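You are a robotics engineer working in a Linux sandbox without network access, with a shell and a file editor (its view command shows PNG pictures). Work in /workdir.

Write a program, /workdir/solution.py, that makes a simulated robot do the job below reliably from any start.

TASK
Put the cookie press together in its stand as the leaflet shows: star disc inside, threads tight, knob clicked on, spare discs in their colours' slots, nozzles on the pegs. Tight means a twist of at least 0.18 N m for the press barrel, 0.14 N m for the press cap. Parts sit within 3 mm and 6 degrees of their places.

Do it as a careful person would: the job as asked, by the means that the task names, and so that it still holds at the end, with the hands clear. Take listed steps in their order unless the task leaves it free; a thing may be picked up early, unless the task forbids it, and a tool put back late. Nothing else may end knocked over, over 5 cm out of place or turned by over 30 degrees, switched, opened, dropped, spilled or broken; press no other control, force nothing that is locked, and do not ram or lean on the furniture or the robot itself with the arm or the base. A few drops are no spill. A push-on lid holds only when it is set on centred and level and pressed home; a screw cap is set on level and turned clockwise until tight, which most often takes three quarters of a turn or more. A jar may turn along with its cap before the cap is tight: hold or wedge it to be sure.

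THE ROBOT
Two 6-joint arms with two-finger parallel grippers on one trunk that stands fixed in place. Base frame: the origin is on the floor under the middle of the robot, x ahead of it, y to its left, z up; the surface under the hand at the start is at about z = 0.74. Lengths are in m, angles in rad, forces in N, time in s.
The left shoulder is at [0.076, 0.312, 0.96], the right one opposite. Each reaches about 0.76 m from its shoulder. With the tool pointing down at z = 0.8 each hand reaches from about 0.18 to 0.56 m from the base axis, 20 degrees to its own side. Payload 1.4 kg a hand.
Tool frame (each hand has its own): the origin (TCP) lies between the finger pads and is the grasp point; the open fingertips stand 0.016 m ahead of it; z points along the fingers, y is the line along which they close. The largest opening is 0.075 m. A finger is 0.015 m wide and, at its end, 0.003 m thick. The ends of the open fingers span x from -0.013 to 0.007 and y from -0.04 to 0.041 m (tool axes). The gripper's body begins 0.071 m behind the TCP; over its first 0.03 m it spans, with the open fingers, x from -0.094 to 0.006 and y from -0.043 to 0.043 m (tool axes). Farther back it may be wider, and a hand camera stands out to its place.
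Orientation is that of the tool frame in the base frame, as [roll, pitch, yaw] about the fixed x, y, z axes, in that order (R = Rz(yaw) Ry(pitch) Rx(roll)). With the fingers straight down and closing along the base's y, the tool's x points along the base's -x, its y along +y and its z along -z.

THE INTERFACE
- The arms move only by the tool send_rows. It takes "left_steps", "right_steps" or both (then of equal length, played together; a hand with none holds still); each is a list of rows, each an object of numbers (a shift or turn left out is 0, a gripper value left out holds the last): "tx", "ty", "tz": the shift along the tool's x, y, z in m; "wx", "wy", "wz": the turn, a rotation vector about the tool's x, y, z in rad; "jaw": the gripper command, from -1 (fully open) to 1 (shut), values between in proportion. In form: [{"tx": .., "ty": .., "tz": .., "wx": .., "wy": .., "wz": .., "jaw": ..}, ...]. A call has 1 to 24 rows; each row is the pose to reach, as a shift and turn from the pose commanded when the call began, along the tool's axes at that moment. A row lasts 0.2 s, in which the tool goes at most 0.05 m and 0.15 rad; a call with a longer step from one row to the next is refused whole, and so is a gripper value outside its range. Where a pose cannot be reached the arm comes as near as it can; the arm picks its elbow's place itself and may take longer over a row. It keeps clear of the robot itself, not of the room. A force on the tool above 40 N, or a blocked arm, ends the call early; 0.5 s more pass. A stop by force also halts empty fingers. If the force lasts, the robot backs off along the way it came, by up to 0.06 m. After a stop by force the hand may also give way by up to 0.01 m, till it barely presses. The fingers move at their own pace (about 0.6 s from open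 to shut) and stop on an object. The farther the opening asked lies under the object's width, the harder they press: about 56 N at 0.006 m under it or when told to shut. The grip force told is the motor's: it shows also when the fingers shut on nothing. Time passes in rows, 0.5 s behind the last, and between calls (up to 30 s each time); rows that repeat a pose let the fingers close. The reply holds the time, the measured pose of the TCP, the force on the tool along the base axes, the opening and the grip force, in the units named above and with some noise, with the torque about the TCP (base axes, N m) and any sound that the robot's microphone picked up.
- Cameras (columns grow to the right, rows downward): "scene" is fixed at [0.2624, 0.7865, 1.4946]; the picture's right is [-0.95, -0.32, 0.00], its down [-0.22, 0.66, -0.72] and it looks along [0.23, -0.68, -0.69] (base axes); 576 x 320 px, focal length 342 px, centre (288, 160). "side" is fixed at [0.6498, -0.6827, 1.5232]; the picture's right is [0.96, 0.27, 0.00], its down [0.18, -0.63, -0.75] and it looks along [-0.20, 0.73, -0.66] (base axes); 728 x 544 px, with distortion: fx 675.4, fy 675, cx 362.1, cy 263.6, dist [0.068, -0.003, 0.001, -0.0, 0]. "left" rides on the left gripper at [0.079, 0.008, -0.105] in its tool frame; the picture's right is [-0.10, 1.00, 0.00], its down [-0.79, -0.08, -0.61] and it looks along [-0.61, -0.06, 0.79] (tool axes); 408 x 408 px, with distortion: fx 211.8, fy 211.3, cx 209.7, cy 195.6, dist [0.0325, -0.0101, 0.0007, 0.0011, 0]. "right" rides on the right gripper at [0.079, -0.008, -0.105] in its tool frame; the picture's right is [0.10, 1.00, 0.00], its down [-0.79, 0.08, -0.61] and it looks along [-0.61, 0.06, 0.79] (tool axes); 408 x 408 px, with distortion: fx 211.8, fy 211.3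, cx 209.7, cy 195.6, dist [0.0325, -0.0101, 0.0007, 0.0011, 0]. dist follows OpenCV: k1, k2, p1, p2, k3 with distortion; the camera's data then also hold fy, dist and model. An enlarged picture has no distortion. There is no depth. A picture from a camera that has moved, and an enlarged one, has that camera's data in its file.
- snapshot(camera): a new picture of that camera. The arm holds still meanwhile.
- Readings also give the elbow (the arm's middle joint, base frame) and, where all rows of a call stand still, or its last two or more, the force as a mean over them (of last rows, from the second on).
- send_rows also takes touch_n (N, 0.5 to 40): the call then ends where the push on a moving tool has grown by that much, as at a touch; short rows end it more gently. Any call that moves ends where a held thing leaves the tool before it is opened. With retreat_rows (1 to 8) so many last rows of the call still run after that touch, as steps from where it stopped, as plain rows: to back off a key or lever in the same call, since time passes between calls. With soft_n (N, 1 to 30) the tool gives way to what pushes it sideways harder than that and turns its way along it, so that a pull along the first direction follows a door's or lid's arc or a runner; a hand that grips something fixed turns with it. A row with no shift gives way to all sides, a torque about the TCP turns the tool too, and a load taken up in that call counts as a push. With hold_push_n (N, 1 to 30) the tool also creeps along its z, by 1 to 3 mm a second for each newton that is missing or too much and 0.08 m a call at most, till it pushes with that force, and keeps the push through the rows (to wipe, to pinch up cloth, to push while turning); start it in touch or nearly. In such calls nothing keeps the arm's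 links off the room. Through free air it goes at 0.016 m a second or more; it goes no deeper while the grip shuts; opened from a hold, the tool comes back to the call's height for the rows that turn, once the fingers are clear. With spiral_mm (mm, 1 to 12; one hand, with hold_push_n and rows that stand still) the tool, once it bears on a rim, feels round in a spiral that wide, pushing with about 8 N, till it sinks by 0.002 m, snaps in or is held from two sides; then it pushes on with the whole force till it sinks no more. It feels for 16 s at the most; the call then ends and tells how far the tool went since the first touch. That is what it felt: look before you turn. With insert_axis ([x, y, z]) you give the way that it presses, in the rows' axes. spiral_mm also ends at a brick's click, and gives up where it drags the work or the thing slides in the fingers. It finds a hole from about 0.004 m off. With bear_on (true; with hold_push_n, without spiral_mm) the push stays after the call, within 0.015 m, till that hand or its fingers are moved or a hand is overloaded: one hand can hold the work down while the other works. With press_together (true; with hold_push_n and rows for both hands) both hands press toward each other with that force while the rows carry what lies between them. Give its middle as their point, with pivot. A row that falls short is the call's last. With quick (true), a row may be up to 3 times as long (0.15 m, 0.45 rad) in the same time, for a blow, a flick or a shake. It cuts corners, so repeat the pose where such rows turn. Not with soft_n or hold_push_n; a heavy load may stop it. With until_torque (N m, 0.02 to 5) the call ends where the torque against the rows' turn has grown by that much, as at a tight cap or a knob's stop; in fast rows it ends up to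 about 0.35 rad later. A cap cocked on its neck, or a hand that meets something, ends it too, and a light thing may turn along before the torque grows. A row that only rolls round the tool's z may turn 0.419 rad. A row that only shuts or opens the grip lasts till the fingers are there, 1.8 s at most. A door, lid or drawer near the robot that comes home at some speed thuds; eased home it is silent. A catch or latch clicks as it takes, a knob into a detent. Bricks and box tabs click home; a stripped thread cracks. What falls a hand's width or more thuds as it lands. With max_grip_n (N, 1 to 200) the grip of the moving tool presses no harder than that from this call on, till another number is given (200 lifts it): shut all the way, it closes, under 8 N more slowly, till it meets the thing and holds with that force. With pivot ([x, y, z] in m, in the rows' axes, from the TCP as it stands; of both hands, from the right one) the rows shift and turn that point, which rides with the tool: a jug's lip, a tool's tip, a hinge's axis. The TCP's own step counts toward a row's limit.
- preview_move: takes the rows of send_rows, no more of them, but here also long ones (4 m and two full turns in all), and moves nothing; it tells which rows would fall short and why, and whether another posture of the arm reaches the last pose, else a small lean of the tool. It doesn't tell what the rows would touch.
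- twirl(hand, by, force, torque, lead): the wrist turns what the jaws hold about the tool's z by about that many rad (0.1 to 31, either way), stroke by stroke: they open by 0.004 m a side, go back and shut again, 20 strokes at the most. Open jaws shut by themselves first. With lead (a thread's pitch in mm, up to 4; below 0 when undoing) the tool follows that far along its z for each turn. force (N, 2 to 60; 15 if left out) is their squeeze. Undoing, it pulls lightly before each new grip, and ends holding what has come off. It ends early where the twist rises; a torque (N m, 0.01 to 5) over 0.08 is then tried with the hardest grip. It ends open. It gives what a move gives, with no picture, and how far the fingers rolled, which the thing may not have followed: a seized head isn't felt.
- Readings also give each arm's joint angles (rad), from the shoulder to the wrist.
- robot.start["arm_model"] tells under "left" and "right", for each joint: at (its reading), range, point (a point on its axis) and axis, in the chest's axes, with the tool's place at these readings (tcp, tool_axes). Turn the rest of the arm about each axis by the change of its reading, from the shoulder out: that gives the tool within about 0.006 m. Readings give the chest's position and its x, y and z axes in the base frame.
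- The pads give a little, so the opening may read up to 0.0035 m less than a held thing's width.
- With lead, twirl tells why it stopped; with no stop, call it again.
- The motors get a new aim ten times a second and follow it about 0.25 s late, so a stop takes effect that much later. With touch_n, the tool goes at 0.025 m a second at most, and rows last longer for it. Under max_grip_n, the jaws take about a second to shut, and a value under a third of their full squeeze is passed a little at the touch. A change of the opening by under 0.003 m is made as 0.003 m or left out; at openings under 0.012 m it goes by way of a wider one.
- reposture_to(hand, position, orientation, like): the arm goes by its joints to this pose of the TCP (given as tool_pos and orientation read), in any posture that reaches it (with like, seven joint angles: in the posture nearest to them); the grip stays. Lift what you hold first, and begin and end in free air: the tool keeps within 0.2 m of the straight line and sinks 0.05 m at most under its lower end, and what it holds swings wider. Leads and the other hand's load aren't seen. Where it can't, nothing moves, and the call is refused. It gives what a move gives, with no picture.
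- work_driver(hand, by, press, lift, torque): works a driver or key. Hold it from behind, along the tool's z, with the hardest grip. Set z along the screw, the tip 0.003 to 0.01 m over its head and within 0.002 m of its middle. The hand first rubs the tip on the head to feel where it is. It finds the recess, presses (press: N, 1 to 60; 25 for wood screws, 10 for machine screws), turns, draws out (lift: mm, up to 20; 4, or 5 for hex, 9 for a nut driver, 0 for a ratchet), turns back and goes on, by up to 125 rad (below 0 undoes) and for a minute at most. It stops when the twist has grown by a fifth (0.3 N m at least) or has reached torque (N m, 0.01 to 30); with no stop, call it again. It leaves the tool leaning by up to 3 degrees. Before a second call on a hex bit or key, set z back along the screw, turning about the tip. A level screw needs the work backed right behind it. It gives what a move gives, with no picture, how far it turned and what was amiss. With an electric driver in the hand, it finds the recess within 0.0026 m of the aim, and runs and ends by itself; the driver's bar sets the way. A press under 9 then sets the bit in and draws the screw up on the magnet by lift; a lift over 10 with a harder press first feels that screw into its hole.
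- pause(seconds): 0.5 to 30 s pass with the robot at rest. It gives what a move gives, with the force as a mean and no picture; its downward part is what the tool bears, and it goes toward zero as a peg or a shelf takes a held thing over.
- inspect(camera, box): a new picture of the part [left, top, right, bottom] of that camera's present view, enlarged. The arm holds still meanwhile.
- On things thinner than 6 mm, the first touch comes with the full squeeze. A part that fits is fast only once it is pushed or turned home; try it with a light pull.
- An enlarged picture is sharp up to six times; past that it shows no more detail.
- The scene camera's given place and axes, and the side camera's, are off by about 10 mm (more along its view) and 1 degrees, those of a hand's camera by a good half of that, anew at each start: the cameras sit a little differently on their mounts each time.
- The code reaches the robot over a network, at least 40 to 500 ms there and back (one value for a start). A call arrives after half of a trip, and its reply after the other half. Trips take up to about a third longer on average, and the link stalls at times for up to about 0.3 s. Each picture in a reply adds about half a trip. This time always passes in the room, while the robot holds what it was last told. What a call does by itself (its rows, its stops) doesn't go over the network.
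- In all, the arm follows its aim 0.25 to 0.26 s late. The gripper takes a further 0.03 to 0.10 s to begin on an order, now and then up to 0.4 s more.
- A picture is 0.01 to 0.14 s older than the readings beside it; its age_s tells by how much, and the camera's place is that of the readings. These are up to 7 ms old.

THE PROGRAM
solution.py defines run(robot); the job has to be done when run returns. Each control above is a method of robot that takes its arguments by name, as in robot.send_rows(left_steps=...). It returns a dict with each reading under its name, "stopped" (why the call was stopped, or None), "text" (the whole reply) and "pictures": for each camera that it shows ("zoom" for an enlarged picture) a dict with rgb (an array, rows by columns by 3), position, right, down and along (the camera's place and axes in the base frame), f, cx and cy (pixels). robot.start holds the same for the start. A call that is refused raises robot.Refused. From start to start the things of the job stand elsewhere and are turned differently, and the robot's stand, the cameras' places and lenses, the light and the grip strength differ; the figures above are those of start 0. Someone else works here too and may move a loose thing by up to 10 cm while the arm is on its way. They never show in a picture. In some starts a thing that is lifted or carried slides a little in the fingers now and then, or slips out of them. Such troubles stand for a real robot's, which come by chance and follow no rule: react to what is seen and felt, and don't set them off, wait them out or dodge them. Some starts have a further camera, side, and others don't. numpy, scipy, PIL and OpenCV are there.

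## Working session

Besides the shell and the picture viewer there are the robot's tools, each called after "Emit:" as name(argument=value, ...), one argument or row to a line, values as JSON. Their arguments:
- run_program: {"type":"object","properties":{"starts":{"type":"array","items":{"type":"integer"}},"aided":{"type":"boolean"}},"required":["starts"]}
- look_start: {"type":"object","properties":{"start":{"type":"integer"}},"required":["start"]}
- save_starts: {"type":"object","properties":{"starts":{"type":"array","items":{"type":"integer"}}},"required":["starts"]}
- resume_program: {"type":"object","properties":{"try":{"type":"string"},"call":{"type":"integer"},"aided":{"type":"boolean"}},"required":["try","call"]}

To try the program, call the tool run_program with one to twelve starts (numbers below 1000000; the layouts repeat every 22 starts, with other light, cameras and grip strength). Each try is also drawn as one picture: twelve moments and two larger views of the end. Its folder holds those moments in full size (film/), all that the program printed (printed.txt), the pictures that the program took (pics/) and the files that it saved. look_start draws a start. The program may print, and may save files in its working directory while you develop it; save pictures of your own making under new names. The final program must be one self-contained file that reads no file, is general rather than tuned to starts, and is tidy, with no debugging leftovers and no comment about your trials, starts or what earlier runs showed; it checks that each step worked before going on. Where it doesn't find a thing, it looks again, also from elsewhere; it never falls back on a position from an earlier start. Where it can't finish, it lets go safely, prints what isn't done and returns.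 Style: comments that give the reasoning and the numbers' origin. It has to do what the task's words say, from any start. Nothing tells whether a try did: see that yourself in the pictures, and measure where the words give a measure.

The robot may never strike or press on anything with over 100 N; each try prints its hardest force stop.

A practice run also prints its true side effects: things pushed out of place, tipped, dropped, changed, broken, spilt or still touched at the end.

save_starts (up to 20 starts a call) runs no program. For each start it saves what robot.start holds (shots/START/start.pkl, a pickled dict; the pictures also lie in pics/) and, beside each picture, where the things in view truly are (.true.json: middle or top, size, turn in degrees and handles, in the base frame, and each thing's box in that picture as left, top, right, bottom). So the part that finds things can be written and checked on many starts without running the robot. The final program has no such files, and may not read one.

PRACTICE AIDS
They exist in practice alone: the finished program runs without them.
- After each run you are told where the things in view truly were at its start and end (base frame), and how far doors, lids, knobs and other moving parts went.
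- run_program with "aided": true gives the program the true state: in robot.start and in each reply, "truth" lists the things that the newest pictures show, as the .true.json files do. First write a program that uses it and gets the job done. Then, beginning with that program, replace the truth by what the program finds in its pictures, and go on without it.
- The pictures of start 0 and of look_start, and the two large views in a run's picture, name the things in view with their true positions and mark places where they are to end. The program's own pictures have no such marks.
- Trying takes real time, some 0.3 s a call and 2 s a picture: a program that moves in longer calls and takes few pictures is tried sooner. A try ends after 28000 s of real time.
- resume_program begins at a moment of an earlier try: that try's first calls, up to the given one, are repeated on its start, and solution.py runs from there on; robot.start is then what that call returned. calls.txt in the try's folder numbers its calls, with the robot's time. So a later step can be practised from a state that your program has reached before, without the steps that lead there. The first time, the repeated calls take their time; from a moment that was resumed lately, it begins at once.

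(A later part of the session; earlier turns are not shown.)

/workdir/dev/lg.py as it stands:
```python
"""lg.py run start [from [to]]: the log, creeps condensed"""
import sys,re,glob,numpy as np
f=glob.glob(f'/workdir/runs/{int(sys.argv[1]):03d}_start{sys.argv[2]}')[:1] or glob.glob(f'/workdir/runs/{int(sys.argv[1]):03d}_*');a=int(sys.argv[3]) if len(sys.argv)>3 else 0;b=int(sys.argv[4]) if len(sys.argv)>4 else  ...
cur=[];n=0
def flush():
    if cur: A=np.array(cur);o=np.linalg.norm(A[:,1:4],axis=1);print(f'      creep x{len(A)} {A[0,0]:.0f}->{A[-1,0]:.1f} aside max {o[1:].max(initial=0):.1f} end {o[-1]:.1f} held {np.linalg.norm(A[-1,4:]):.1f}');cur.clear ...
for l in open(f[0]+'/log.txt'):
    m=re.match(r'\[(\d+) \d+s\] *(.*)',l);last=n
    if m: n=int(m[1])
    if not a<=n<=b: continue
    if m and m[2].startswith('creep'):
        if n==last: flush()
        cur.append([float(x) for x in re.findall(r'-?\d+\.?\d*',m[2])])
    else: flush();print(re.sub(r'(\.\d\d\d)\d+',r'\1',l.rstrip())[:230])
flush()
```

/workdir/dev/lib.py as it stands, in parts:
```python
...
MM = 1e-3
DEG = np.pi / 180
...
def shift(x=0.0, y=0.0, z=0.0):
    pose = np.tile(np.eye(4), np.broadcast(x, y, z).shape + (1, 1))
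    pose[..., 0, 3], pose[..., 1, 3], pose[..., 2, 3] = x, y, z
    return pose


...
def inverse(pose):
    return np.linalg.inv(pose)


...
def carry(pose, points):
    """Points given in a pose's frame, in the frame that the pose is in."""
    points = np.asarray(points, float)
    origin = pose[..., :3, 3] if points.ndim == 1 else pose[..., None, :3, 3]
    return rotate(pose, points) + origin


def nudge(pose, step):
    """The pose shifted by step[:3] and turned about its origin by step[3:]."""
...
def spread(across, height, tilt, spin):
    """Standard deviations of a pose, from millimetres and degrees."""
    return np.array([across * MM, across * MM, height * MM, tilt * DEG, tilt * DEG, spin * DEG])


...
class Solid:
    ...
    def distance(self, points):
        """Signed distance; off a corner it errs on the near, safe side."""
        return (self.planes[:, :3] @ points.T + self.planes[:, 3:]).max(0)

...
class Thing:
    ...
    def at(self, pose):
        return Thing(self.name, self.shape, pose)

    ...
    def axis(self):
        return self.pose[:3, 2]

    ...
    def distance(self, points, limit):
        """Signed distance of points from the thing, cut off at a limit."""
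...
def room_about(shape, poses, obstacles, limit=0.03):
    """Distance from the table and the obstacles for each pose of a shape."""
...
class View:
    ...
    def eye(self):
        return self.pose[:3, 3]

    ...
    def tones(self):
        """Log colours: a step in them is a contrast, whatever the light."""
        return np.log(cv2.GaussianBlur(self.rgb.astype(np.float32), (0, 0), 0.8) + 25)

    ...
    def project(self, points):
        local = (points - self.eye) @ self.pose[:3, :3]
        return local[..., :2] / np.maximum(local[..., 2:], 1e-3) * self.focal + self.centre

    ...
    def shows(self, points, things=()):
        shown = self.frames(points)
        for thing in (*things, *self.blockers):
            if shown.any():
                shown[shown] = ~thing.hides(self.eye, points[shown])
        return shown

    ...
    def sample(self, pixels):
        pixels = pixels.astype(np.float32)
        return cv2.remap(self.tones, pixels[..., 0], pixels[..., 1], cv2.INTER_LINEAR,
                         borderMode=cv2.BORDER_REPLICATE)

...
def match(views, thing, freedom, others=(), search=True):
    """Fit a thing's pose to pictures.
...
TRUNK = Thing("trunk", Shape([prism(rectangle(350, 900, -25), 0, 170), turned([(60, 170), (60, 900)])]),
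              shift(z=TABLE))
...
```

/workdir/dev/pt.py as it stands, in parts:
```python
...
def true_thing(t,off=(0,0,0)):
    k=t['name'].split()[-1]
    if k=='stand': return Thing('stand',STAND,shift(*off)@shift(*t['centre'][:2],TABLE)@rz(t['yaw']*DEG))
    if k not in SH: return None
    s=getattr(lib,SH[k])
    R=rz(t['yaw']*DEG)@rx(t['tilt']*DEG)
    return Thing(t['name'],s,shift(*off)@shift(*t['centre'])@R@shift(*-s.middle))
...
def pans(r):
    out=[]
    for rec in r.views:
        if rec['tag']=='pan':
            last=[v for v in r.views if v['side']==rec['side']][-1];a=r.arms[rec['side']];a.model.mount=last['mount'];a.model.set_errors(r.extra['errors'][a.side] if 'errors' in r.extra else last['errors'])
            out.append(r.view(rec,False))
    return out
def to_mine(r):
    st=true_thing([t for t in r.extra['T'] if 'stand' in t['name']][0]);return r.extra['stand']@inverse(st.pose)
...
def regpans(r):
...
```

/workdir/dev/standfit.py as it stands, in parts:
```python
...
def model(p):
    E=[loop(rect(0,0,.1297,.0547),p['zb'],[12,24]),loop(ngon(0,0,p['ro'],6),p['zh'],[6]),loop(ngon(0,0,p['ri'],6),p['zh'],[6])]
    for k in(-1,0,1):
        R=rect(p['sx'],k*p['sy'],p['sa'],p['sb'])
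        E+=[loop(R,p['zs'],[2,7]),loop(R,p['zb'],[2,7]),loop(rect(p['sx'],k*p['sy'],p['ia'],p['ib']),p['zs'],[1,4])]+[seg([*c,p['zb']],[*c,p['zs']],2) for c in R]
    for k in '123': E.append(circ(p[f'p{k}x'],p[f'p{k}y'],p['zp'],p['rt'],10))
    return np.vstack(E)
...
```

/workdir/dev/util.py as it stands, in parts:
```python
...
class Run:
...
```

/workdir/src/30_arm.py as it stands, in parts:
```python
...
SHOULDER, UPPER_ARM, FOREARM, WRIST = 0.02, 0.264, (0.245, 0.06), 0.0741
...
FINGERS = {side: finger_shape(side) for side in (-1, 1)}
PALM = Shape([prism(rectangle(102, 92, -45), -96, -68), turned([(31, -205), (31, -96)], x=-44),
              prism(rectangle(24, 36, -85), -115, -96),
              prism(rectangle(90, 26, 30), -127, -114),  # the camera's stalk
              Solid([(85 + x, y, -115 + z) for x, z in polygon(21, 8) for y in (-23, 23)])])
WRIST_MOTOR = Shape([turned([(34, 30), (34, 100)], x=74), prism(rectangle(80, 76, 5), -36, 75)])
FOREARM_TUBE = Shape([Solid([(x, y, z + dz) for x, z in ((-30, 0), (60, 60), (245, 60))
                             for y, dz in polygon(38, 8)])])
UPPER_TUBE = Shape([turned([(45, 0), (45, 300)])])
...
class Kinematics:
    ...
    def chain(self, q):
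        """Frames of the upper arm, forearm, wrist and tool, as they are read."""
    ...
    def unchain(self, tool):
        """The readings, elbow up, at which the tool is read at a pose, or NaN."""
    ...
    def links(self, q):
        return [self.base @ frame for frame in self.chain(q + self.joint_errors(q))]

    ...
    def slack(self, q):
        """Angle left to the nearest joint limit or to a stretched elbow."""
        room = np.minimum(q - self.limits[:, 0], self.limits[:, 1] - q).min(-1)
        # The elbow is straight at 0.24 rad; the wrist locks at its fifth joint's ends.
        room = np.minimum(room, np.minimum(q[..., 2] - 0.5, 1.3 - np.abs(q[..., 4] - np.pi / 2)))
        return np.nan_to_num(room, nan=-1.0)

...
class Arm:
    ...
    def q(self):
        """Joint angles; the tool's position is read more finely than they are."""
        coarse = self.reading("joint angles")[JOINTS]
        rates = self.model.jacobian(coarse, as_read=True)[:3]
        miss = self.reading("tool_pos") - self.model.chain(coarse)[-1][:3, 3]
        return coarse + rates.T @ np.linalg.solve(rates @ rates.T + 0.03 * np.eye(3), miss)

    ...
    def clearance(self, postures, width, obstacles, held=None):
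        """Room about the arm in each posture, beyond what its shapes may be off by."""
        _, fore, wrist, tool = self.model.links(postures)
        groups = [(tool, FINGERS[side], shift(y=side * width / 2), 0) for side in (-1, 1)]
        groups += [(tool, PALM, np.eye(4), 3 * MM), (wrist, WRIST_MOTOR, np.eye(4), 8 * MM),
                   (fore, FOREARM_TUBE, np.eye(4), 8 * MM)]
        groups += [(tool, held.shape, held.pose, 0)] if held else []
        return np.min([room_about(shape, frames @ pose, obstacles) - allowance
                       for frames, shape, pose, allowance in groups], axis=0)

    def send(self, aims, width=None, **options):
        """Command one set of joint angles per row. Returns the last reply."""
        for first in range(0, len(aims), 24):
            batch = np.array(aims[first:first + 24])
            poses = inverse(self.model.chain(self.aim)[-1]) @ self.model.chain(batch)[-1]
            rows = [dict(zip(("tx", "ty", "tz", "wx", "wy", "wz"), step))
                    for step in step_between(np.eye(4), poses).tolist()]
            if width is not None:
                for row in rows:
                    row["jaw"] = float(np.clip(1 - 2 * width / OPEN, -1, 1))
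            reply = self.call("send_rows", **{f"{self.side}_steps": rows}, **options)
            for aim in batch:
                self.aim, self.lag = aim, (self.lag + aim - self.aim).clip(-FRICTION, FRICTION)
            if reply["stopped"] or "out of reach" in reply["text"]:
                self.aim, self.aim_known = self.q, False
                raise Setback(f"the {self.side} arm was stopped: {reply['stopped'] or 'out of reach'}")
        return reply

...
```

Emit:
run_program(
  starts=[22,23,25,26,27,28],
  aided=true,
)

```text
start 22: the program ran to its end; ended at 44 s after 28 calls; force stops 0; side effects: none; picture: runs/031_start22/film.png
truly, at the start (base frame, m): cookie press stand middle [0.466, 0.108, 0.756], turned 25.0 degrees; six-sided press ring middle [0.439, 0.327, 0.76], turned -178.0 degrees; star disc middle [0.485, -0.21, 0.761], turned 106.0 degrees; heart disc middle [0.535, -0.21, 0.773], turned 86.0 degrees; flower disc middle [0.615, -0.216, 0.773], turned 86.0 degrees; bar disc middle [0.575, -0.213, 0.773], turned 86.0 degrees; press plunger middle [0.606, -0.061, 0.806], turned 175.0 degrees; icing nozzle middle [0.444, 0.449, 0.771], turned 94.0 degrees; icing nozzle middle [0.534, 0.353, 0.771], turned -140.0 degrees; icing nozzle middle [0.495, 0.415, 0.771], turned -91.0 degrees; press barrel middle [0.568, 0.479, 0.774], turned -144.0 degrees; press cap middle [0.622, 0.326, 0.758], turned 102.0 degrees; press knob middle [0.467, -0.107, 0.763], turned 100.0 degrees; striped tea towel middle [0.57, -0.38, 0.763], its own corners [[0.57, -0.412, 0.741], [0.68, -0.32, 0.749], [0.567, -0.325, 0.779], [0.414, -0.469, 0.741]], 21% lying open; plain drying board middle [0.518, 0.378, 0.745], turned -86.0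 degrees
truly, at the end (base frame, m): cookie press stand middle [0.466, 0.108, 0.756], turned 25.0 degrees; six-sided press ring middle [0.439, 0.327, 0.76], turned -178.0 degrees; star disc middle [0.485, -0.21, 0.761], turned 106.0 degrees; heart disc middle [0.535, -0.21, 0.773], turned 86.0 degrees; flower disc middle [0.615, -0.216, 0.773], turned 86.0 degrees; bar disc middle [0.575, -0.213, 0.773], turned 86.0 degrees; press plunger middle [0.606, -0.061, 0.806], turned 175.0 degrees; icing nozzle middle [0.444, 0.449, 0.771], turned 94.0 degrees; icing nozzle middle [0.534, 0.353, 0.771], turned -140.0 degrees; icing nozzle middle [0.495, 0.415, 0.771], turned -91.0 degrees; press barrel middle [0.568, 0.479, 0.774], turned -144.0 degrees; press cap middle [0.622, 0.326, 0.758], turned 102.0 degrees; press knob middle [0.467, -0.107, 0.763], turned 100.0 degrees; plain drying board middle [0.518, 0.378, 0.745], turned -86.0 degrees; striped tea towel middle [0.57, -0.38, 0.763], its own corners [[0.57, -0.412, 0.741], [0.68, -0.32, 0.749], [0.567, -0.325, 0.779], [0.414, -0.469, 0.741]], 21% lying open
^^^
  File "solution.py", line 1178, in go
    arm.follow(self.route(arm, goal, max(arm.width, width or 0)), 0.045, width)
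    ~~~~~~~~~~^^^^^^^^^^^^^^^^^^^^^^^^^^^^^^^^^^^^^^^^^^^^^^^^^^^^^^^^^^^^^^^^^
  File "solution.py", line 898, in follow
    self.send(self.paced(np.vstack([self.aim, leading(corners)]), stride), width)
    ~~~~~~~~~^^^^^^^^^^^^^^^^^^^^^^^^^^^^^^^^^^^^^^^^^^^^^^^^^^^^^^^^^^^^^^^^^^^^
  File "solution.py", line 867, in send
    raise Setback(f"the {self.side} arm was stopped: {reply['stopped'] or 'out of reach'}")
<run_path>.Setback: the left arm was stopped: out of reach

start 23: the program ran to its end; ended at 112 s after 97 calls; force stops 0; side effects: none; picture: runs/031_start23/film.png
truly, at the start (base frame, m): cookie press stand middle [0.589, 0.056, 0.756], turned -94.0 degrees; six-sided press ring middle [0.472, 0.266, 0.76], turned 60.0 degrees; star disc middle [0.476, -0.267, 0.761], turned 114.0 degrees; heart disc middle [0.526, -0.261, 0.773], turned 94.0 degrees; flower disc middle [0.605, -0.256, 0.773], turned 94.0 degrees; bar disc middle [0.565, -0.259, 0.773], turned 94.0 degrees; press plunger middle [0.564, -0.158, 0.806], turned -54.0 degrees; icing nozzle middle [0.471, 0.402, 0.771], turned -25.0 degrees; icing nozzle middle [0.462, 0.343, 0.771], turned 160.0 degrees; icing nozzle middle [0.53, 0.394, 0.771], turned 49.0 degrees; press barrel middle [0.601, 0.378, 0.774], turned 36.0 degrees; press cap middle [0.568, 0.278, 0.758], turned 75.0 degrees; press knob middle [0.449, -0.131, 0.763], turned 9.0 degrees; plain drying board middle [0.54, 0.357, 0.745], turned -85.0 degrees; striped tea towel middle [0.57, -0.43, 0.763], its own corners [[0.57, -0.462, 0.741], [0.68, -0.37, 0.749], [0.567, -0.375, 0.779], [0.414, -0.519, 0.741]], 21% lying open
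truly, at the end (base frame, m): cookie press stand middle [0.589, 0.056, 0.756], turned -94.0 degrees; six-sided press ring middle [0.472, 0.266, 0.76], turned 60.0 degrees; star disc middle [0.476, -0.267, 0.761], turned 114.0 degrees; heart disc middle [0.526, -0.261, 0.773], turned 94.0 degrees; flower disc middle [0.605, -0.256, 0.773], turned 94.0 degrees; bar disc middle [0.565, -0.259, 0.773], turned 94.0 degrees; press plunger middle [0.564, -0.158, 0.806], turned -54.0 degrees; icing nozzle middle [0.471, 0.402, 0.771], turned -25.0 degrees; icing nozzle middle [0.462, 0.343, 0.771], turned 160.0 degrees; icing nozzle middle [0.53, 0.394, 0.771], turned 49.0 degrees; press barrel middle [0.601, 0.378, 0.774], turned 36.0 degrees; press cap middle [0.568, 0.278, 0.758], turned 75.0 degrees; press knob middle [0.449, -0.131, 0.763], turned 9.0 degrees; plain drying board middle [0.54, 0.357, 0.745], turned -85.0 degrees; striped tea towel middle [0.57, -0.43, 0.763], its own corners [[0.57, -0.462, 0.741], [0.68, -0.37, 0.749], [0.567, -0.375, 0.779], [0.414, -0.519, 0.741]], 21% lying open

start 25: the program ran to its end; ended at 111 s after 98 calls; force stops 0; side effects: none; picture: runs/031_start25/film.png
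truly, at the start (base frame, m): cookie press stand middle [0.501, 0.12, 0.756], turned -27.0 degrees; six-sided press ring middle [0.478, 0.355, 0.76], turned -140.0 degrees; star disc middle [0.474, -0.235, 0.761], turned 114.0 degrees; heart disc middle [0.523, -0.229, 0.773], turned 94.0 degrees; flower disc middle [0.603, -0.224, 0.773], turned 94.0 degrees; bar disc middle [0.563, -0.226, 0.773], turned 94.0 degrees; press plunger middle [0.335, -0.087, 0.753], turned 106.0 degrees; icing nozzle middle [0.676, 0.383, 0.75], turned 128.0 degrees; icing nozzle middle [0.545, 0.451, 0.771], turned 3.0 degrees; icing nozzle middle [0.437, 0.441, 0.771], turned -34.0 degrees; press barrel middle [0.608, 0.451, 0.774], turned -130.0 degrees; press cap middle [0.576, 0.293, 0.756], turned -164.0 degrees; press knob middle [0.517, -0.11, 0.763], turned -125.0 degrees; plain drying board middle [0.509, 0.408, 0.745], turned -100.0 degrees; striped tea towel middle [0.57, -0.38, 0.763], its own corners [[0.57, -0.412, 0.741], [0.68, -0.32, 0.749], [0.567, -0.325, 0.779], [0.414, -0.469, 0.741]], 21% lying open; slotted drying board middle [0.54, -0.173, 0.752], turned -86.0 degrees
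truly, at the end (base frame, m): cookie press stand middle [0.501, 0.12, 0.756], turned -27.0 degrees; six-sided press ring middle [0.478, 0.355, 0.76], turned -140.0 degrees; star disc middle [0.474, -0.235, 0.761], turned 114.0 degrees; heart disc middle [0.523, -0.229, 0.773], turned 94.0 degrees; flower disc middle [0.603, -0.224, 0.773], turned 94.0 degrees; bar disc middle [0.563, -0.226, 0.773], turned 94.0 degrees; press plunger middle [0.335, -0.087, 0.753], turned 106.0 degrees; icing nozzle middle [0.676, 0.383, 0.75], turned 128.0 degrees; icing nozzle middle [0.545, 0.451, 0.771], turned 3.0 degrees; icing nozzle middle [0.437, 0.441, 0.771], turned -34.0 degrees; press barrel middle [0.608, 0.451, 0.774], turned -130.0 degrees; press cap middle [0.576, 0.293, 0.756], turned -164.0 degrees; press knob middle [0.517, -0.11, 0.763], turned -125.0 degrees; plain drying board middle [0.509, 0.408, 0.745], turned -100.0 degrees; striped tea towel middle [0.57, -0.38, 0.763], its own corners [[0.57, -0.412, 0.741], [0.68, -0.32, 0.749], [0.567, -0.325, 0.779], [0.414, -0.469, 0.741]], 21% lying open

start 26: the program ran to its end; ended at 141 s after 99 calls; force stops 0; side effects: none; picture: runs/031_start26/film.png
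truly, at the start (base frame, m): cookie press stand middle [0.456, 0.11, 0.756], turned -52.0 degrees; six-sided press ring middle [0.484, 0.331, 0.76], turned 102.0 degrees; star disc middle [0.426, -0.216, 0.761], turned 109.0 degrees; heart disc middle [0.476, -0.213, 0.773], turned 89.0 degrees; flower disc middle [0.556, -0.214, 0.773], turned 89.0 degrees; bar disc middle [0.516, -0.214, 0.773], turned 89.0 degrees; press plunger middle [0.579, -0.113, 0.806], turned 116.0 degrees; icing nozzle middle [0.544, 0.445, 0.771], turned 28.0 degrees; icing nozzle middle [0.514, 0.492, 0.771], turned -177.0 degrees; icing nozzle middle [0.369, 0.423, 0.75], turned 91.0 degrees; press barrel middle [0.624, 0.425, 0.774], turned -136.0 degrees; press cap middle [0.602, 0.312, 0.758], turned 53.0 degrees; press knob middle [0.48, -0.106, 0.763], turned -137.0 degrees; striped tea towel middle [0.57, -0.38, 0.763], its own corners [[0.57, -0.412, 0.741], [0.68, -0.32, 0.749], [0.567, -0.325, 0.779], [0.414, -0.469, 0.741]], 21% lying open; plain drying board middle [0.542, 0.388, 0.745], turned -90.0 degrees; slotted drying board middle [0.497, -0.158, 0.752], turned -91.0 degrees
truly, at the end (base frame, m): cookie press stand middle [0.456, 0.11, 0.756], turned -52.0 degrees; six-sided press ring middle [0.484, 0.331, 0.76], turned 102.0 degrees; star disc middle [0.426, -0.216, 0.761], turned 109.0 degrees; heart disc middle [0.476, -0.213, 0.773], turned 89.0 degrees; flower disc middle [0.556, -0.214, 0.773], turned 89.0 degrees; bar disc middle [0.516, -0.214, 0.773], turned 89.0 degrees; press plunger middle [0.579, -0.113, 0.806], turned 116.0 degrees; icing nozzle middle [0.544, 0.445, 0.771], turned 28.0 degrees; icing nozzle middle [0.514, 0.492, 0.771],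 turned -177.0 degrees; icing nozzle middle [0.369, 0.423, 0.75], turned 91.0 degrees; press barrel middle [0.624, 0.425, 0.774], turned -136.0 degrees; press cap middle [0.602, 0.312, 0.758], turned 53.0 degrees; press knob middle [0.48, -0.106, 0.763], turned -137.0 degrees; plain drying board middle [0.542, 0.388, 0.745], turned -90.0 degrees; striped tea towel middle [0.57, -0.38, 0.763], its own corners [[0.57, -0.412, 0.741], [0.68, -0.32, 0.749], [0.567, -0.325, 0.779], [0.414, -0.469, 0.741]], 21% lying open

start 27: the program ran to its end; ended at 154 s after 101 calls; force stops 0; side effects: none; picture: runs/031_start27/film.png
truly, at the start (base frame, m): cookie press stand middle [0.48, -0.015, 0.756], turned -163.0 degrees; six-sided press ring middle [0.47, 0.237, 0.76], turned 102.0 degrees; star disc middle [0.413, -0.325, 0.761], turned 111.0 degrees; heart disc middle [0.463, -0.321, 0.773], turned 91.0 degrees; flower disc middle [0.543, -0.32, 0.773], turned 91.0 degrees; bar disc middle [0.503, -0.321, 0.773], turned 91.0 degrees; press plunger middle [0.449, -0.222, 0.806], turned -162.0 degrees; icing nozzle middle [0.487, 0.363, 0.771], turned -143.0 degrees; icing nozzle middle [0.449, 0.309, 0.771], turned -135.0 degrees; icing nozzle middle [0.657, 0.237, 0.75], turned -101.0 degrees; press barrel middle [0.604, 0.406, 0.773], turned 88.0 degrees; press cap middle [0.624, 0.326, 0.758], turned 13.0 degrees; press knob middle [0.586, -0.359, 0.763], turned 39.0 degrees; slotted drying board middle [0.482, -0.266, 0.752], turned -89.0 degrees; plain drying board middle [0.528, 0.295, 0.745], turned -90.0 degrees; striped tea towel middle [0.57, -0.48, 0.763], its own corners [[0.57, -0.512, 0.741], [0.68, -0.42, 0.749], [0.567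, -0.425, 0.779], [0.414, -0.569, 0.741]], 21% lying open
truly, at the end (base frame, m): cookie press stand middle [0.48, -0.015, 0.756], turned -163.0 degrees; six-sided press ring middle [0.47, 0.237, 0.76], turned 102.0 degrees; star disc middle [0.413, -0.325, 0.761], turned 111.0 degrees; heart disc middle [0.463, -0.321, 0.773], turned 91.0 degrees; flower disc middle [0.543, -0.32, 0.773], turned 91.0 degrees; bar disc middle [0.503, -0.321, 0.773], turned 91.0 degrees; press plunger middle [0.449, -0.222, 0.806], turned -162.0 degrees; icing nozzle middle [0.487, 0.363, 0.771], turned -143.0 degrees; icing nozzle middle [0.449, 0.309, 0.771], turned -135.0 degrees; icing nozzle middle [0.657, 0.237, 0.75], turned -101.0 degrees; press barrel middle [0.604, 0.406, 0.773], turned 88.0 degrees; press cap middle [0.624, 0.326, 0.758], turned 13.0 degrees; press knob middle [0.586, -0.359, 0.763], turned 39.0 degrees; slotted drying board middle [0.482, -0.266, 0.752], turned -89.0 degrees; striped tea towel middle [0.57, -0.48, 0.763], its own corners [[0.57, -0.512, 0.741], [0.68, -0.42, 0.749], [0.567, -0.425, 0.779], [0.414, -0.569, 0.741]], 21% lying open; plain drying board middle [0.528, 0.295, 0.745], turned -90.0 degrees

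start 28: the program ran to its end; ended at 112 s after 97 calls; force stops 0; side effects: none; picture: runs/031_start28/film.png
truly, at the start (base frame, m): cookie press stand middle [0.57, 0.171, 0.756], turned 104.0 degrees; six-sided press ring middle [0.448, 0.429, 0.76], turned 81.0 degrees; star disc middle [0.437, -0.19, 0.761], turned 117.0 degrees; heart disc middle [0.486, -0.181, 0.773], turned 97.0 degrees; flower disc middle [0.565, -0.171, 0.773], turned 97.0 degrees; bar disc middle [0.526, -0.176, 0.773], turned 97.0 degrees; press plunger middle [0.706, -0.165, 0.753], turned -88.0 degrees; icing nozzle middle [0.43, 0.496, 0.771], turned -162.0 degrees; icing nozzle middle [0.521, 0.551, 0.771], turned 43.0 degrees; icing nozzle middle [0.512, 0.503, 0.771], turned 89.0 degrees; press barrel middle [0.631, 0.517, 0.774], turned -156.0 degrees; press cap middle [0.552, 0.428, 0.758], turned -35.0 degrees; press knob middle [0.45, -0.098, 0.763], turned 52.0 degrees; striped tea towel middle [0.57, -0.33, 0.763], its own corners [[0.57, -0.362, 0.741], [0.68, -0.27, 0.749], [0.567, -0.275, 0.779], [0.414, -0.419, 0.741]], 21% lying open; plain drying board middle [0.529, 0.453, 0.745], turned -91.0 degrees
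truly, at the end (base frame, m): cookie press stand middle [0.57, 0.171, 0.756], turned 104.0 degrees; six-sided press ring middle [0.448, 0.429, 0.76], turned 81.0 degrees; star disc middle [0.437, -0.19, 0.761], turned 117.0 degrees; heart disc middle [0.486, -0.181, 0.773], turned 97.0 degrees; flower disc middle [0.565, -0.171, 0.773], turned 97.0 degrees; bar disc middle [0.526, -0.176, 0.773], turned 97.0 degrees; press plunger middle [0.706, -0.165, 0.753], turned -88.0 degrees; icing nozzle middle [0.43, 0.496, 0.771], turned -162.0 degrees; icing nozzle middle [0.521, 0.551, 0.771], turned 43.0 degrees; icing nozzle middle [0.512, 0.503, 0.771], turned 89.0 degrees; press barrel middle [0.631, 0.517, 0.774], turned -156.0 degrees; press cap middle [0.552, 0.428, 0.758], turned -35.0 degrees; press knob middle [0.45, -0.098, 0.763], turned 52.0 degrees; plain drying board middle [0.529, 0.453, 0.745], turned -91.0 degrees; striped tea towel middle [0.57, -0.33, 0.763], its own corners [[0.57, -0.362, 0.741], [0.68, -0.27, 0.749], [0.567, -0.275, 0.779], [0.414, -0.419, 0.741]], 21% lying open
```

```bash
cd /workdir; python3 dev/lg.py 31 22 | head -30 | cut -c1-600; grep -h '<<' runs/031_*/log.txt | cut -c1-500 | head; grep -h 'real\|misfits' runs/031_*/log.txt
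```

```text
[1 0s] mount left 0.791 [ 2. 0.2 -3.4 0.3 0. -0.1]
[4 4s] mount right 0.792 [ 2.3 -3.2 -2.4 0.1 0. -0. ]
[16 10s] sight left 0.758 402 [ 15.6 -12.9 12.1 -1.7 -2.8 0.1]
[19 20s] sight left 0.881 367 [-3.3 -5.5 1.2 0.1 -0. -0.6]
[21 26s] sight left 0.813 393 [ 4.9 2.1 2.4 -0.5 -0.4 0.3]
[23 29s] sight left 0.865 378 [-0.1 -2.3 0.1 0.2 -0.1 0. ]
[25 35s] sight left 0.790 397 [-0.3 0.8 -1.7 -0.3 0. 0.3]
[27 40s] sight left 0.806 390 [-1.5 -2.7 -0.8 0.1 0.2 -0.3]
[28 44s]    << send_rows left hand out of reach, approached as far as the arm can: row 14 (row 14: the arm would meet the robot's body; short by 0.004 m and 0.087 rad)
[28 44s] Traceback (most recent call last):
  File "solution.py", line 1775, in g
    try: f(_R)
         ~^^^^
  File "solution.py", line 1812, in run
    TAG='cal';c.measure(a,8)
              ~~~~~~~~~^^^^^
  File "solution.py", line 1268, in measure
    self.bench.go(arm, tour.pop(joint_distance(np.array(tour), arm.q).argmin()))
    ~~~~~~~~~~~~~^^^^^^^^^^^^^^^^^^^^^^^^^^^^^^^^^^^^^^^^^^^^^^^^^^^^^^^^^^^^^^^
  File "solution.py", line 1178, in go
    arm.follow(self.route(arm, goal, max(arm.width, width or 0)), 0.045, width)
    ~~~~~~~~~~^^^^^^^^^^^^^^^^^^^^^^^^^^^^^^^^^^^^^^^^^^^^^^^^^^^^^^^^^^^^^^^^^
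  File "solution.py", line 898, in follow
    self.send(self.paced(np.vstack([self.aim, leading(corners)]), stride), width)
    ~~~~~~~~~^^^^^^^^^^^^^^^^^^^^^^^^^^^^^^^^^^^^^^^^^^^^^^^^^^^^^^^^^^^^^^^^^^^^
  File "solution.py", line 867, in send
    raise Setback(f"the {self.side} arm was stopped: {reply['stopped'] or 'out of reach'}")
<run_path>.Setback: the left arm was stopped: out of reach

[28 44s] real 40 in calls 37
[28 44s]    << send_rows left hand out of reach, approached as far as the arm can: row 14 (row 14: the arm would meet the robot's body; short by 0.004 m and 0.087 rad)
[28 44s] real 40 in calls 37
[33 48s] misfits [2.2 1.3 1.7 1.2 3.1 2.7 3.4 2.2 2.4] [ 0. -0. 5.8 0.1 -0.4 0. -0. 0.5 0.6 -1.1 -1. -1.5 0.2 0.1 0.7 0.3 0.1 -0.7 -0.1 0.4 0.3 0.8]
[78 99s] misfits [1.7 0.9 0.8 2.1 0.6 2.7 2.6 4.1 0.7] [ 1.6 -4.3 3.5 -0.2 -0.8 -0.1 -0.7 0.7 0.2 -0.4 -3.2 4.4 0.3 0.3 0.4 0.2 0.4 0.3 -0. 0.3 -0.3 -0.3]
[97 111s] real 103 in calls 96
[34 52s] misfits [1.2 2.1 2. 1.8 3.1 1.2 1.1 1.7 1.8] [ 0. 0. 0.4 -0. -0.8 -0. -0. 0.6 0.4 0.3 1.3 -2.5 0.1 -0.1 0.7 0.2 0. 0.6 0. 0.1 -0. -0.7]
[80 102s] misfits [1.8 0.8 2.5 1.3 0.9 1.1 2.3 1.2 3.5] [-3.2 1.6 1.2 -0.2 -0.7 0.1 0.5 0.3 -0. -1.7 1.5 3.1 0.3 0.3 0.5 0.2 0.3 0. -0. 0.2 0.7 -0. ]
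[98 110s] real 108 in calls 100
[35 60s] misfits [1.8 1.5 2.2 2.5 3.4 2.1 1.7 2.2 2.1] [ 0. 0. -0.3 -0.1 -0.2 0. 0. -0.3 0.6 1.3 -0.1 -0.1 -0. -0. 0.8 0.4 1.1 -0.1 -0.2 -0.1 0.6 0.1]
[81 127s] misfits [1.1 1.3 1.9 2.9 1.2 1.4 2.6 0.8 1.5] [-6.9 0.6 0.9 -0.4 -0.6 0. 0.4 0.3 -0.3 -1.3 0.5 -1.9 0.3 0.2 0.5 0.3 0.2 0.3 0. -0.1 -0.3 -0.4]
[99 138s] real 123 in calls 115
[34 60s] misfits [2.2 0.9 1.6 1.4 1.9 3.7 3.5 3.4 1.2] [ 0. -0. 3.9 0.3 -0.7 -0. 0. 0.6 -0. -4.8 -0.5 4.7 0.2 0.1 0.5 0.4 -0.2 0.2 -0. -0. -0.3 -0.3]
[83 138s] misfits [2. 0.9 0.9 1.2 0.7 1.8 1.6 0.7 2.4] [11.1 -2.2 -0.1 -0.5 -0.8 -0. -0.4 0.4 0.4 2.6 1.5 1.7 0.3 0. 0.7 0.3 0.5 0.2 0. -0.5 -0.4 -0.2]
[101 150s] real 134 in calls 126
[34 51s] misfits [1.9 1.1 2.2 2.5 1.3 1.4 1.5 1.4 1.4] [ 0. 0. 3.5 0.2 0.2 0. -0. -0.4 0.2 -4.2 -1.3 0.8 0.3 -0.2 0.4 0.2 -0.3 -0.6 -0. 0.6 0.1 0.7]
[79 101s] misfits [1.4 3. 1. 1.6 0.7 2.5 1.4 1.7 1.3] [ 9.2 -0.7 -0.8 0.1 -1. -0.1 -0.6 0.9 0.2 2.5 1.7 1.9 0.5 0.3 0.6 -0.2 0.3 0.3 -0. -0.3 0.2 -0.3]
[97 111s] real 106 in calls 99
```

```bash
cd /workdir/dev; cat > t23.py <<'E'
from pt import *
r=Run((31,22));a=r.arms['left']
n,name,k,o=r.log[-1];prev=[l for l in r.log if l[1]=='send_rows'][-2][3]
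r.readings.update(prev);q0=a.q;P0=a.model.chain(q0)[-1]
for i,row in enumerate(k['left_steps']):
    P=P0@nudge(np.eye(4),[row[c] for c in ('tx','ty','tz','wx','wy','wz')]);q=a.model.unchain(P)
    body=a.body(q,0.)
    print(i+1,np.degrees(q).round(),P[:3,3],'trunk',a.clearance(q[None],0,[TRUNK]),'self',[round(float(room_about(PALM,P[None],[l],.1)[0]),3) for l in body[4:]])
E
python3 t23.py
```

```text
1 [-24. -41. 149.  33.  40. -97.] [0.319 0.306 0.981] trunk [0.022] self [0.016, 0.092]
2 [-23. -49. 148.  33.  40. -97.] [0.315 0.303 1.011] trunk [0.022] self [0.016, 0.094]
3 [-23. -56. 148.  33.  41. -96.] [0.307 0.299 1.04 ] trunk [0.022] self [0.015, 0.095]
4 [-24. -57. 149.  33.  40. -90.] [0.303 0.299 1.035] trunk [0.022] self [0.015, 0.086]
5 [-24. -57. 149.  33.  40. -82.] [0.299 0.299 1.028] trunk [0.022] self [0.015, 0.078]
6 [-25. -58. 150.  33.  40. -75.] [0.295 0.298 1.022] trunk [0.022] self [0.016, 0.072]
7 [-25. -58. 150.  33.  40. -68.] [0.291 0.297 1.016] trunk [0.022] self [0.015, 0.066]
8 [-26. -58. 151.  33.  39. -61.] [0.287 0.295 1.011] trunk [0.022] self [0.015, 0.062]
9 [-27. -59. 151.  33.  39. -53.] [0.282 0.292 1.006] trunk [0.022] self [0.016, 0.06]
10 [-27. -59. 152.  33.  39. -46.] [0.278 0.289 1.002] trunk [0.022] self [0.016, 0.055]
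11 [-28. -60. 152.  33.  39. -39.] [0.275 0.286 0.999] trunk [0.022] self [0.016, 0.049]
12 [-28. -60. 153.  33.  38. -32.] [0.271 0.282 0.996] trunk [0.022] self [0.016, 0.042]
13 [-29. -60. 153.  33.  38. -24.] [0.267 0.279 0.994] trunk [0.022] self [0.016, 0.033]
14 [-30. -61. 154.  32.  38. -17.] [0.264 0.275 0.993] trunk [0.02] self [0.016, 0.02]
15 [-30. -61. 154.  32.  38. -10.] [0.262 0.271 0.992] trunk [0.02] self [0.016, 0.007]
16 [-31. -61. 155.  32.  37.  -3.] [0.259 0.267 0.992] trunk [0.022] self [0.016, -0.005]
17 [-31. -62. 155.  32.  37.   4.] [0.258 0.263 0.993] trunk [0.022] self [0.016, -0.004]
18 [-32. -62. 156.  32.  37.  12.] [0.256 0.259 0.994] trunk [0.022] self [0.016, -0.004]
19 [-33. -62. 157.  32.  37.  19.] [0.255 0.256 0.995] trunk [0.022] self [0.017, -0.006]
20 [-33. -63. 157.  32.  36.  26.] [0.254 0.254 0.997] trunk [0.022] self [0.017, 0.004]
21 [-34. -63. 158.  32.  36.  33.] [0.254 0.251 1.   ] trunk [0.022] self [0.017, 0.014]
22 [-34. -63. 158.  32.  36.  41.] [0.255 0.25  1.003] trunk [0.022] self [0.017, 0.025]
23 [-35. -64. 159.  32.  36.  48.] [0.255 0.249 1.006] trunk [0.022] self [0.017, 0.036]
24 [-36. -64. 159.  32.  35.  55.] [0.256 0.248 1.009] trunk [0.022] self [0.017, 0.043]
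```

```bash
cd /workdir/dev; cat > t23.py <<'E'
from pt import *
r=Run((31,22));a=r.arms['left'];print(np.degrees(a.model.limits).round())
rng=np.random.default_rng(0);Q=rng.uniform(*a.model.limits.T,(40000,6));Q=Q[a.model.slack(Q)>0]
u,f,w,t=a.model.chain(Q)
P=np.vstack([PALM.skin]+[carry(shift(y=s*.037),FINGERS[s].corners) for s in(-1,1)])
def d(fr,sh): 
    p=carry(inverse(fr)@t,P);return Thing('x',sh,np.eye(4)).distance(p.reshape(-1,3),.1).reshape(len(Q),-1).min(1)
du,df=d(u,UPPER_TUBE),d(f,FOREARM_TUBE)
for e in range(110,180,5):
    m=(Q[:,2]<e*DEG)&(Q[:,2]>(e-5)*DEG);print(e,du[m].min().round(3),(du[m]<.025).mean().round(3))
print(np.percentile(df,[0,.1,1,5,20]))
print(np.degrees(Q[np.argsort(df)[:10]]).round())
E
python3 t23.py
```

```text
[[-148.  173.]
 [ -88.  118.]
 [   2.  175.]
 [ -88.   88.]
 [   2.  178.]
 [-118.  118.]]
110 0.032 0.0
115 0.019 0.002
120 0.012 0.008
125 -0.003 0.023
130 -0.015 0.058
135 -0.034 0.09
140 -0.044 0.127
145 -0.044 0.197
150 -0.044 0.225
155 -0.044 0.26
160 -0.043 0.264
165 -0.043 0.308
170 -0.042 0.381
175 -0.041 0.534
[-0.012 -0.011 -0.009 -0.006  0.   ]
[[  1.  91. 154.  87.  55. -97.]
 [-11. -47.  78.  87.  55.  85.]
 [ 54.  81.  74.  87. 126. 117.]
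 [-14. 106. 100.  87.  53.  16.]
 [-50.   6. 129.  85. 125. -84.]
 [-17.   1.  61.  88.  58. -61.]
 [-54.  13. 110.  86.  56.  82.]
 [ 44.  47.  88.  87.  54. -53.]
 [ 54. 104. 124.  87. 122. -53.]
 [150.  11. 148.  87. 126. -80.]]
```

```bash
cd /workdir; python3 - <<'E'
p='src/30_arm.py';s=open(p).read()
old=s[s.index("        _, fore, wrist, tool = self.model.links(postures)"):s.index("    def send(self, aims")]
new='''        upper, fore, wrist, tool = self.model.links(postures)
        groups = [(tool, FINGERS[side], shift(y=side * width / 2), 0) for side in (-1, 1)]
        groups += [(tool, PALM, np.eye(4), 3 * MM), (wrist, WRIST_MOTOR, np.eye(4), 8 * MM),
                   (fore, FOREARM_TUBE, np.eye(4), 8 * MM)]
        groups += [(tool, held.shape, held.pose, 0)] if held else []
        rooms = [room_about(shape, frames @ pose, obstacles) - allowance for frames, shape, pose, allowance in groups]
        # The robot refuses to bring a hand within 70 mm of its upper arm's axis.
        palm = carry(inverse(upper) @ tool, PALM.corners)
        palm[..., 2] -= palm[..., 2].clip(0, UPPER_ARM)
        return np.min([*rooms, np.linalg.norm(palm, axis=2).min(1) - 70 * MM], axis=0)

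'''
open(p,'w').write(s.replace(old,new))
E
cd dev; cat > t24.py <<'E'
from pt import *
r=Run((31,int(sys.argv[1])));V=pans(r);print([v.size for v in V])
cv2.imwrite('m.png',np.vstack([cv2.resize(v.rgb[...,::-1],(1400,700),interpolation=cv2.INTER_AREA) for v in (V[0],V[2])]))
E
python3 t24.py 28
```

```text
[array([1445,  744]), array([1445,  744]), array([1445,  744]), array([1445,  744])]
```

View /workdir/dev/m.png

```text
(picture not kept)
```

```bash
cd /workdir/dev; cat > t24.py <<'E'
from pt import *
np.set_printoptions(precision=2,suppress=True,linewidth=220)
D={}
for key in [(31,23),(31,25),(31,26),(31,27),(31,28),(16,7),(16,13)]:
    r=Run(key);V,b=regpans(r);M=to_mine(r)
    ths=[true_thing(t) for t in r.extra['T']];ths=[t.at(M@t.pose) for t in ths if t]
    for v in V: 
        w=np.median(v.tones[::8,::8].reshape(-1,3),0);D.setdefault('median',[]).append([w[0]-w[1],w[2]-w[1],w[1]])
    for t,rec in zip(ths,[t for t in r.extra['T'] if true_thing(t)]):
        if rec.get('tilt',0)>3 and 'disc' not in t.name and rec['tilt']<170: continue
        t=match(V,t,spread(3,3,3,3)).thing
        for v in V:
            P=carry(t.pose,t.shape.skin);P=P[v.shows(P,[t]+[o for o in ths if o.name!=t.name])];P=t.middle+.85*(P-t.middle)
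            if len(P)>15:
                c=v.sample(v.project(P)[None])[0];w=np.median(v.tones[::8,::8].reshape(-1,3),0);c=np.median(np.c_[c[:,0]-c[:,1],c[:,2]-c[:,1],c[:,1]-w[1]],0)
                D.setdefault(t.name,[]).append(c)
for k,v in D.items(): print(k,len(v),*np.percentile(v,[0,10,50,90,100],axis=0))
E
python3 t24.py
```

```text
median 28 [ 0.06 -0.33  4.83] [ 0.1  -0.29  4.89] [ 0.13 -0.27  5.05] [ 0.16 -0.23  5.14] [ 0.17 -0.18  5.19]
stand 28 [-0.01 -0.18 -0.34] [-0.   -0.17  0.09] [ 0.03 -0.14  0.28] [ 0.06 -0.1   0.39] [ 0.06 -0.09  0.51]
six-sided press ring 14 [ 0.13 -0.32 -0.26] [ 0.14 -0.31 -0.24] [ 0.16 -0.26 -0.22] [ 0.18 -0.22 -0.14] [ 0.19 -0.21 -0.11]
star disc 17 [ 0.13 -0.98 -0.02] [ 0.15 -0.95  0.05] [ 0.18 -0.9   0.09] [ 0.21 -0.81  0.18] [ 0.23 -0.76  0.34]
heart disc 21 [ 0.3  -0.4  -1.49] [ 0.68 -0.35 -1.47] [ 0.97 -0.29 -1.38] [ 1.07 -0.26 -0.96] [ 1.14 -0.23 -0.65]
flower disc 24 [-0.32  0.06 -1.04] [-0.31  0.08 -1.04] [-0.24  0.12 -0.94] [-0.12  0.14 -0.81] [ 0.01  0.16 -0.75]
bar disc 24 [-0.52 -0.87 -0.81] [-0.49 -0.8  -0.79] [-0.46 -0.76 -0.72] [-0.32 -0.59 -0.61] [-0.23 -0.49 -0.55]
press plunger 15 [-0.02 -0.11  0.04] [-0.02 -0.1   0.17] [ 0.01 -0.08  0.28] [ 0.04 -0.05  0.37] [ 0.04 -0.03  0.46]
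icing nozzle 32 [ 0.1  -0.4  -0.45] [ 0.13 -0.37 -0.42] [ 0.17 -0.3  -0.35] [ 0.22 -0.28 -0.27] [ 0.23 -0.24 -0.22]
press cap 14 [-0.03 -0.17 -0.42] [-0.02 -0.15 -0.35] [ 0.01 -0.12 -0.17] [ 0.04 -0.09  0.1 ] [ 0.04 -0.07  0.16]
press knob 24 [-0.03 -0.14 -0.99] [-0.02 -0.1  -0.94] [ 0.01 -0.04 -0.84] [ 0.05 -0.02 -0.74] [ 0.08 -0.   -0.71]
```

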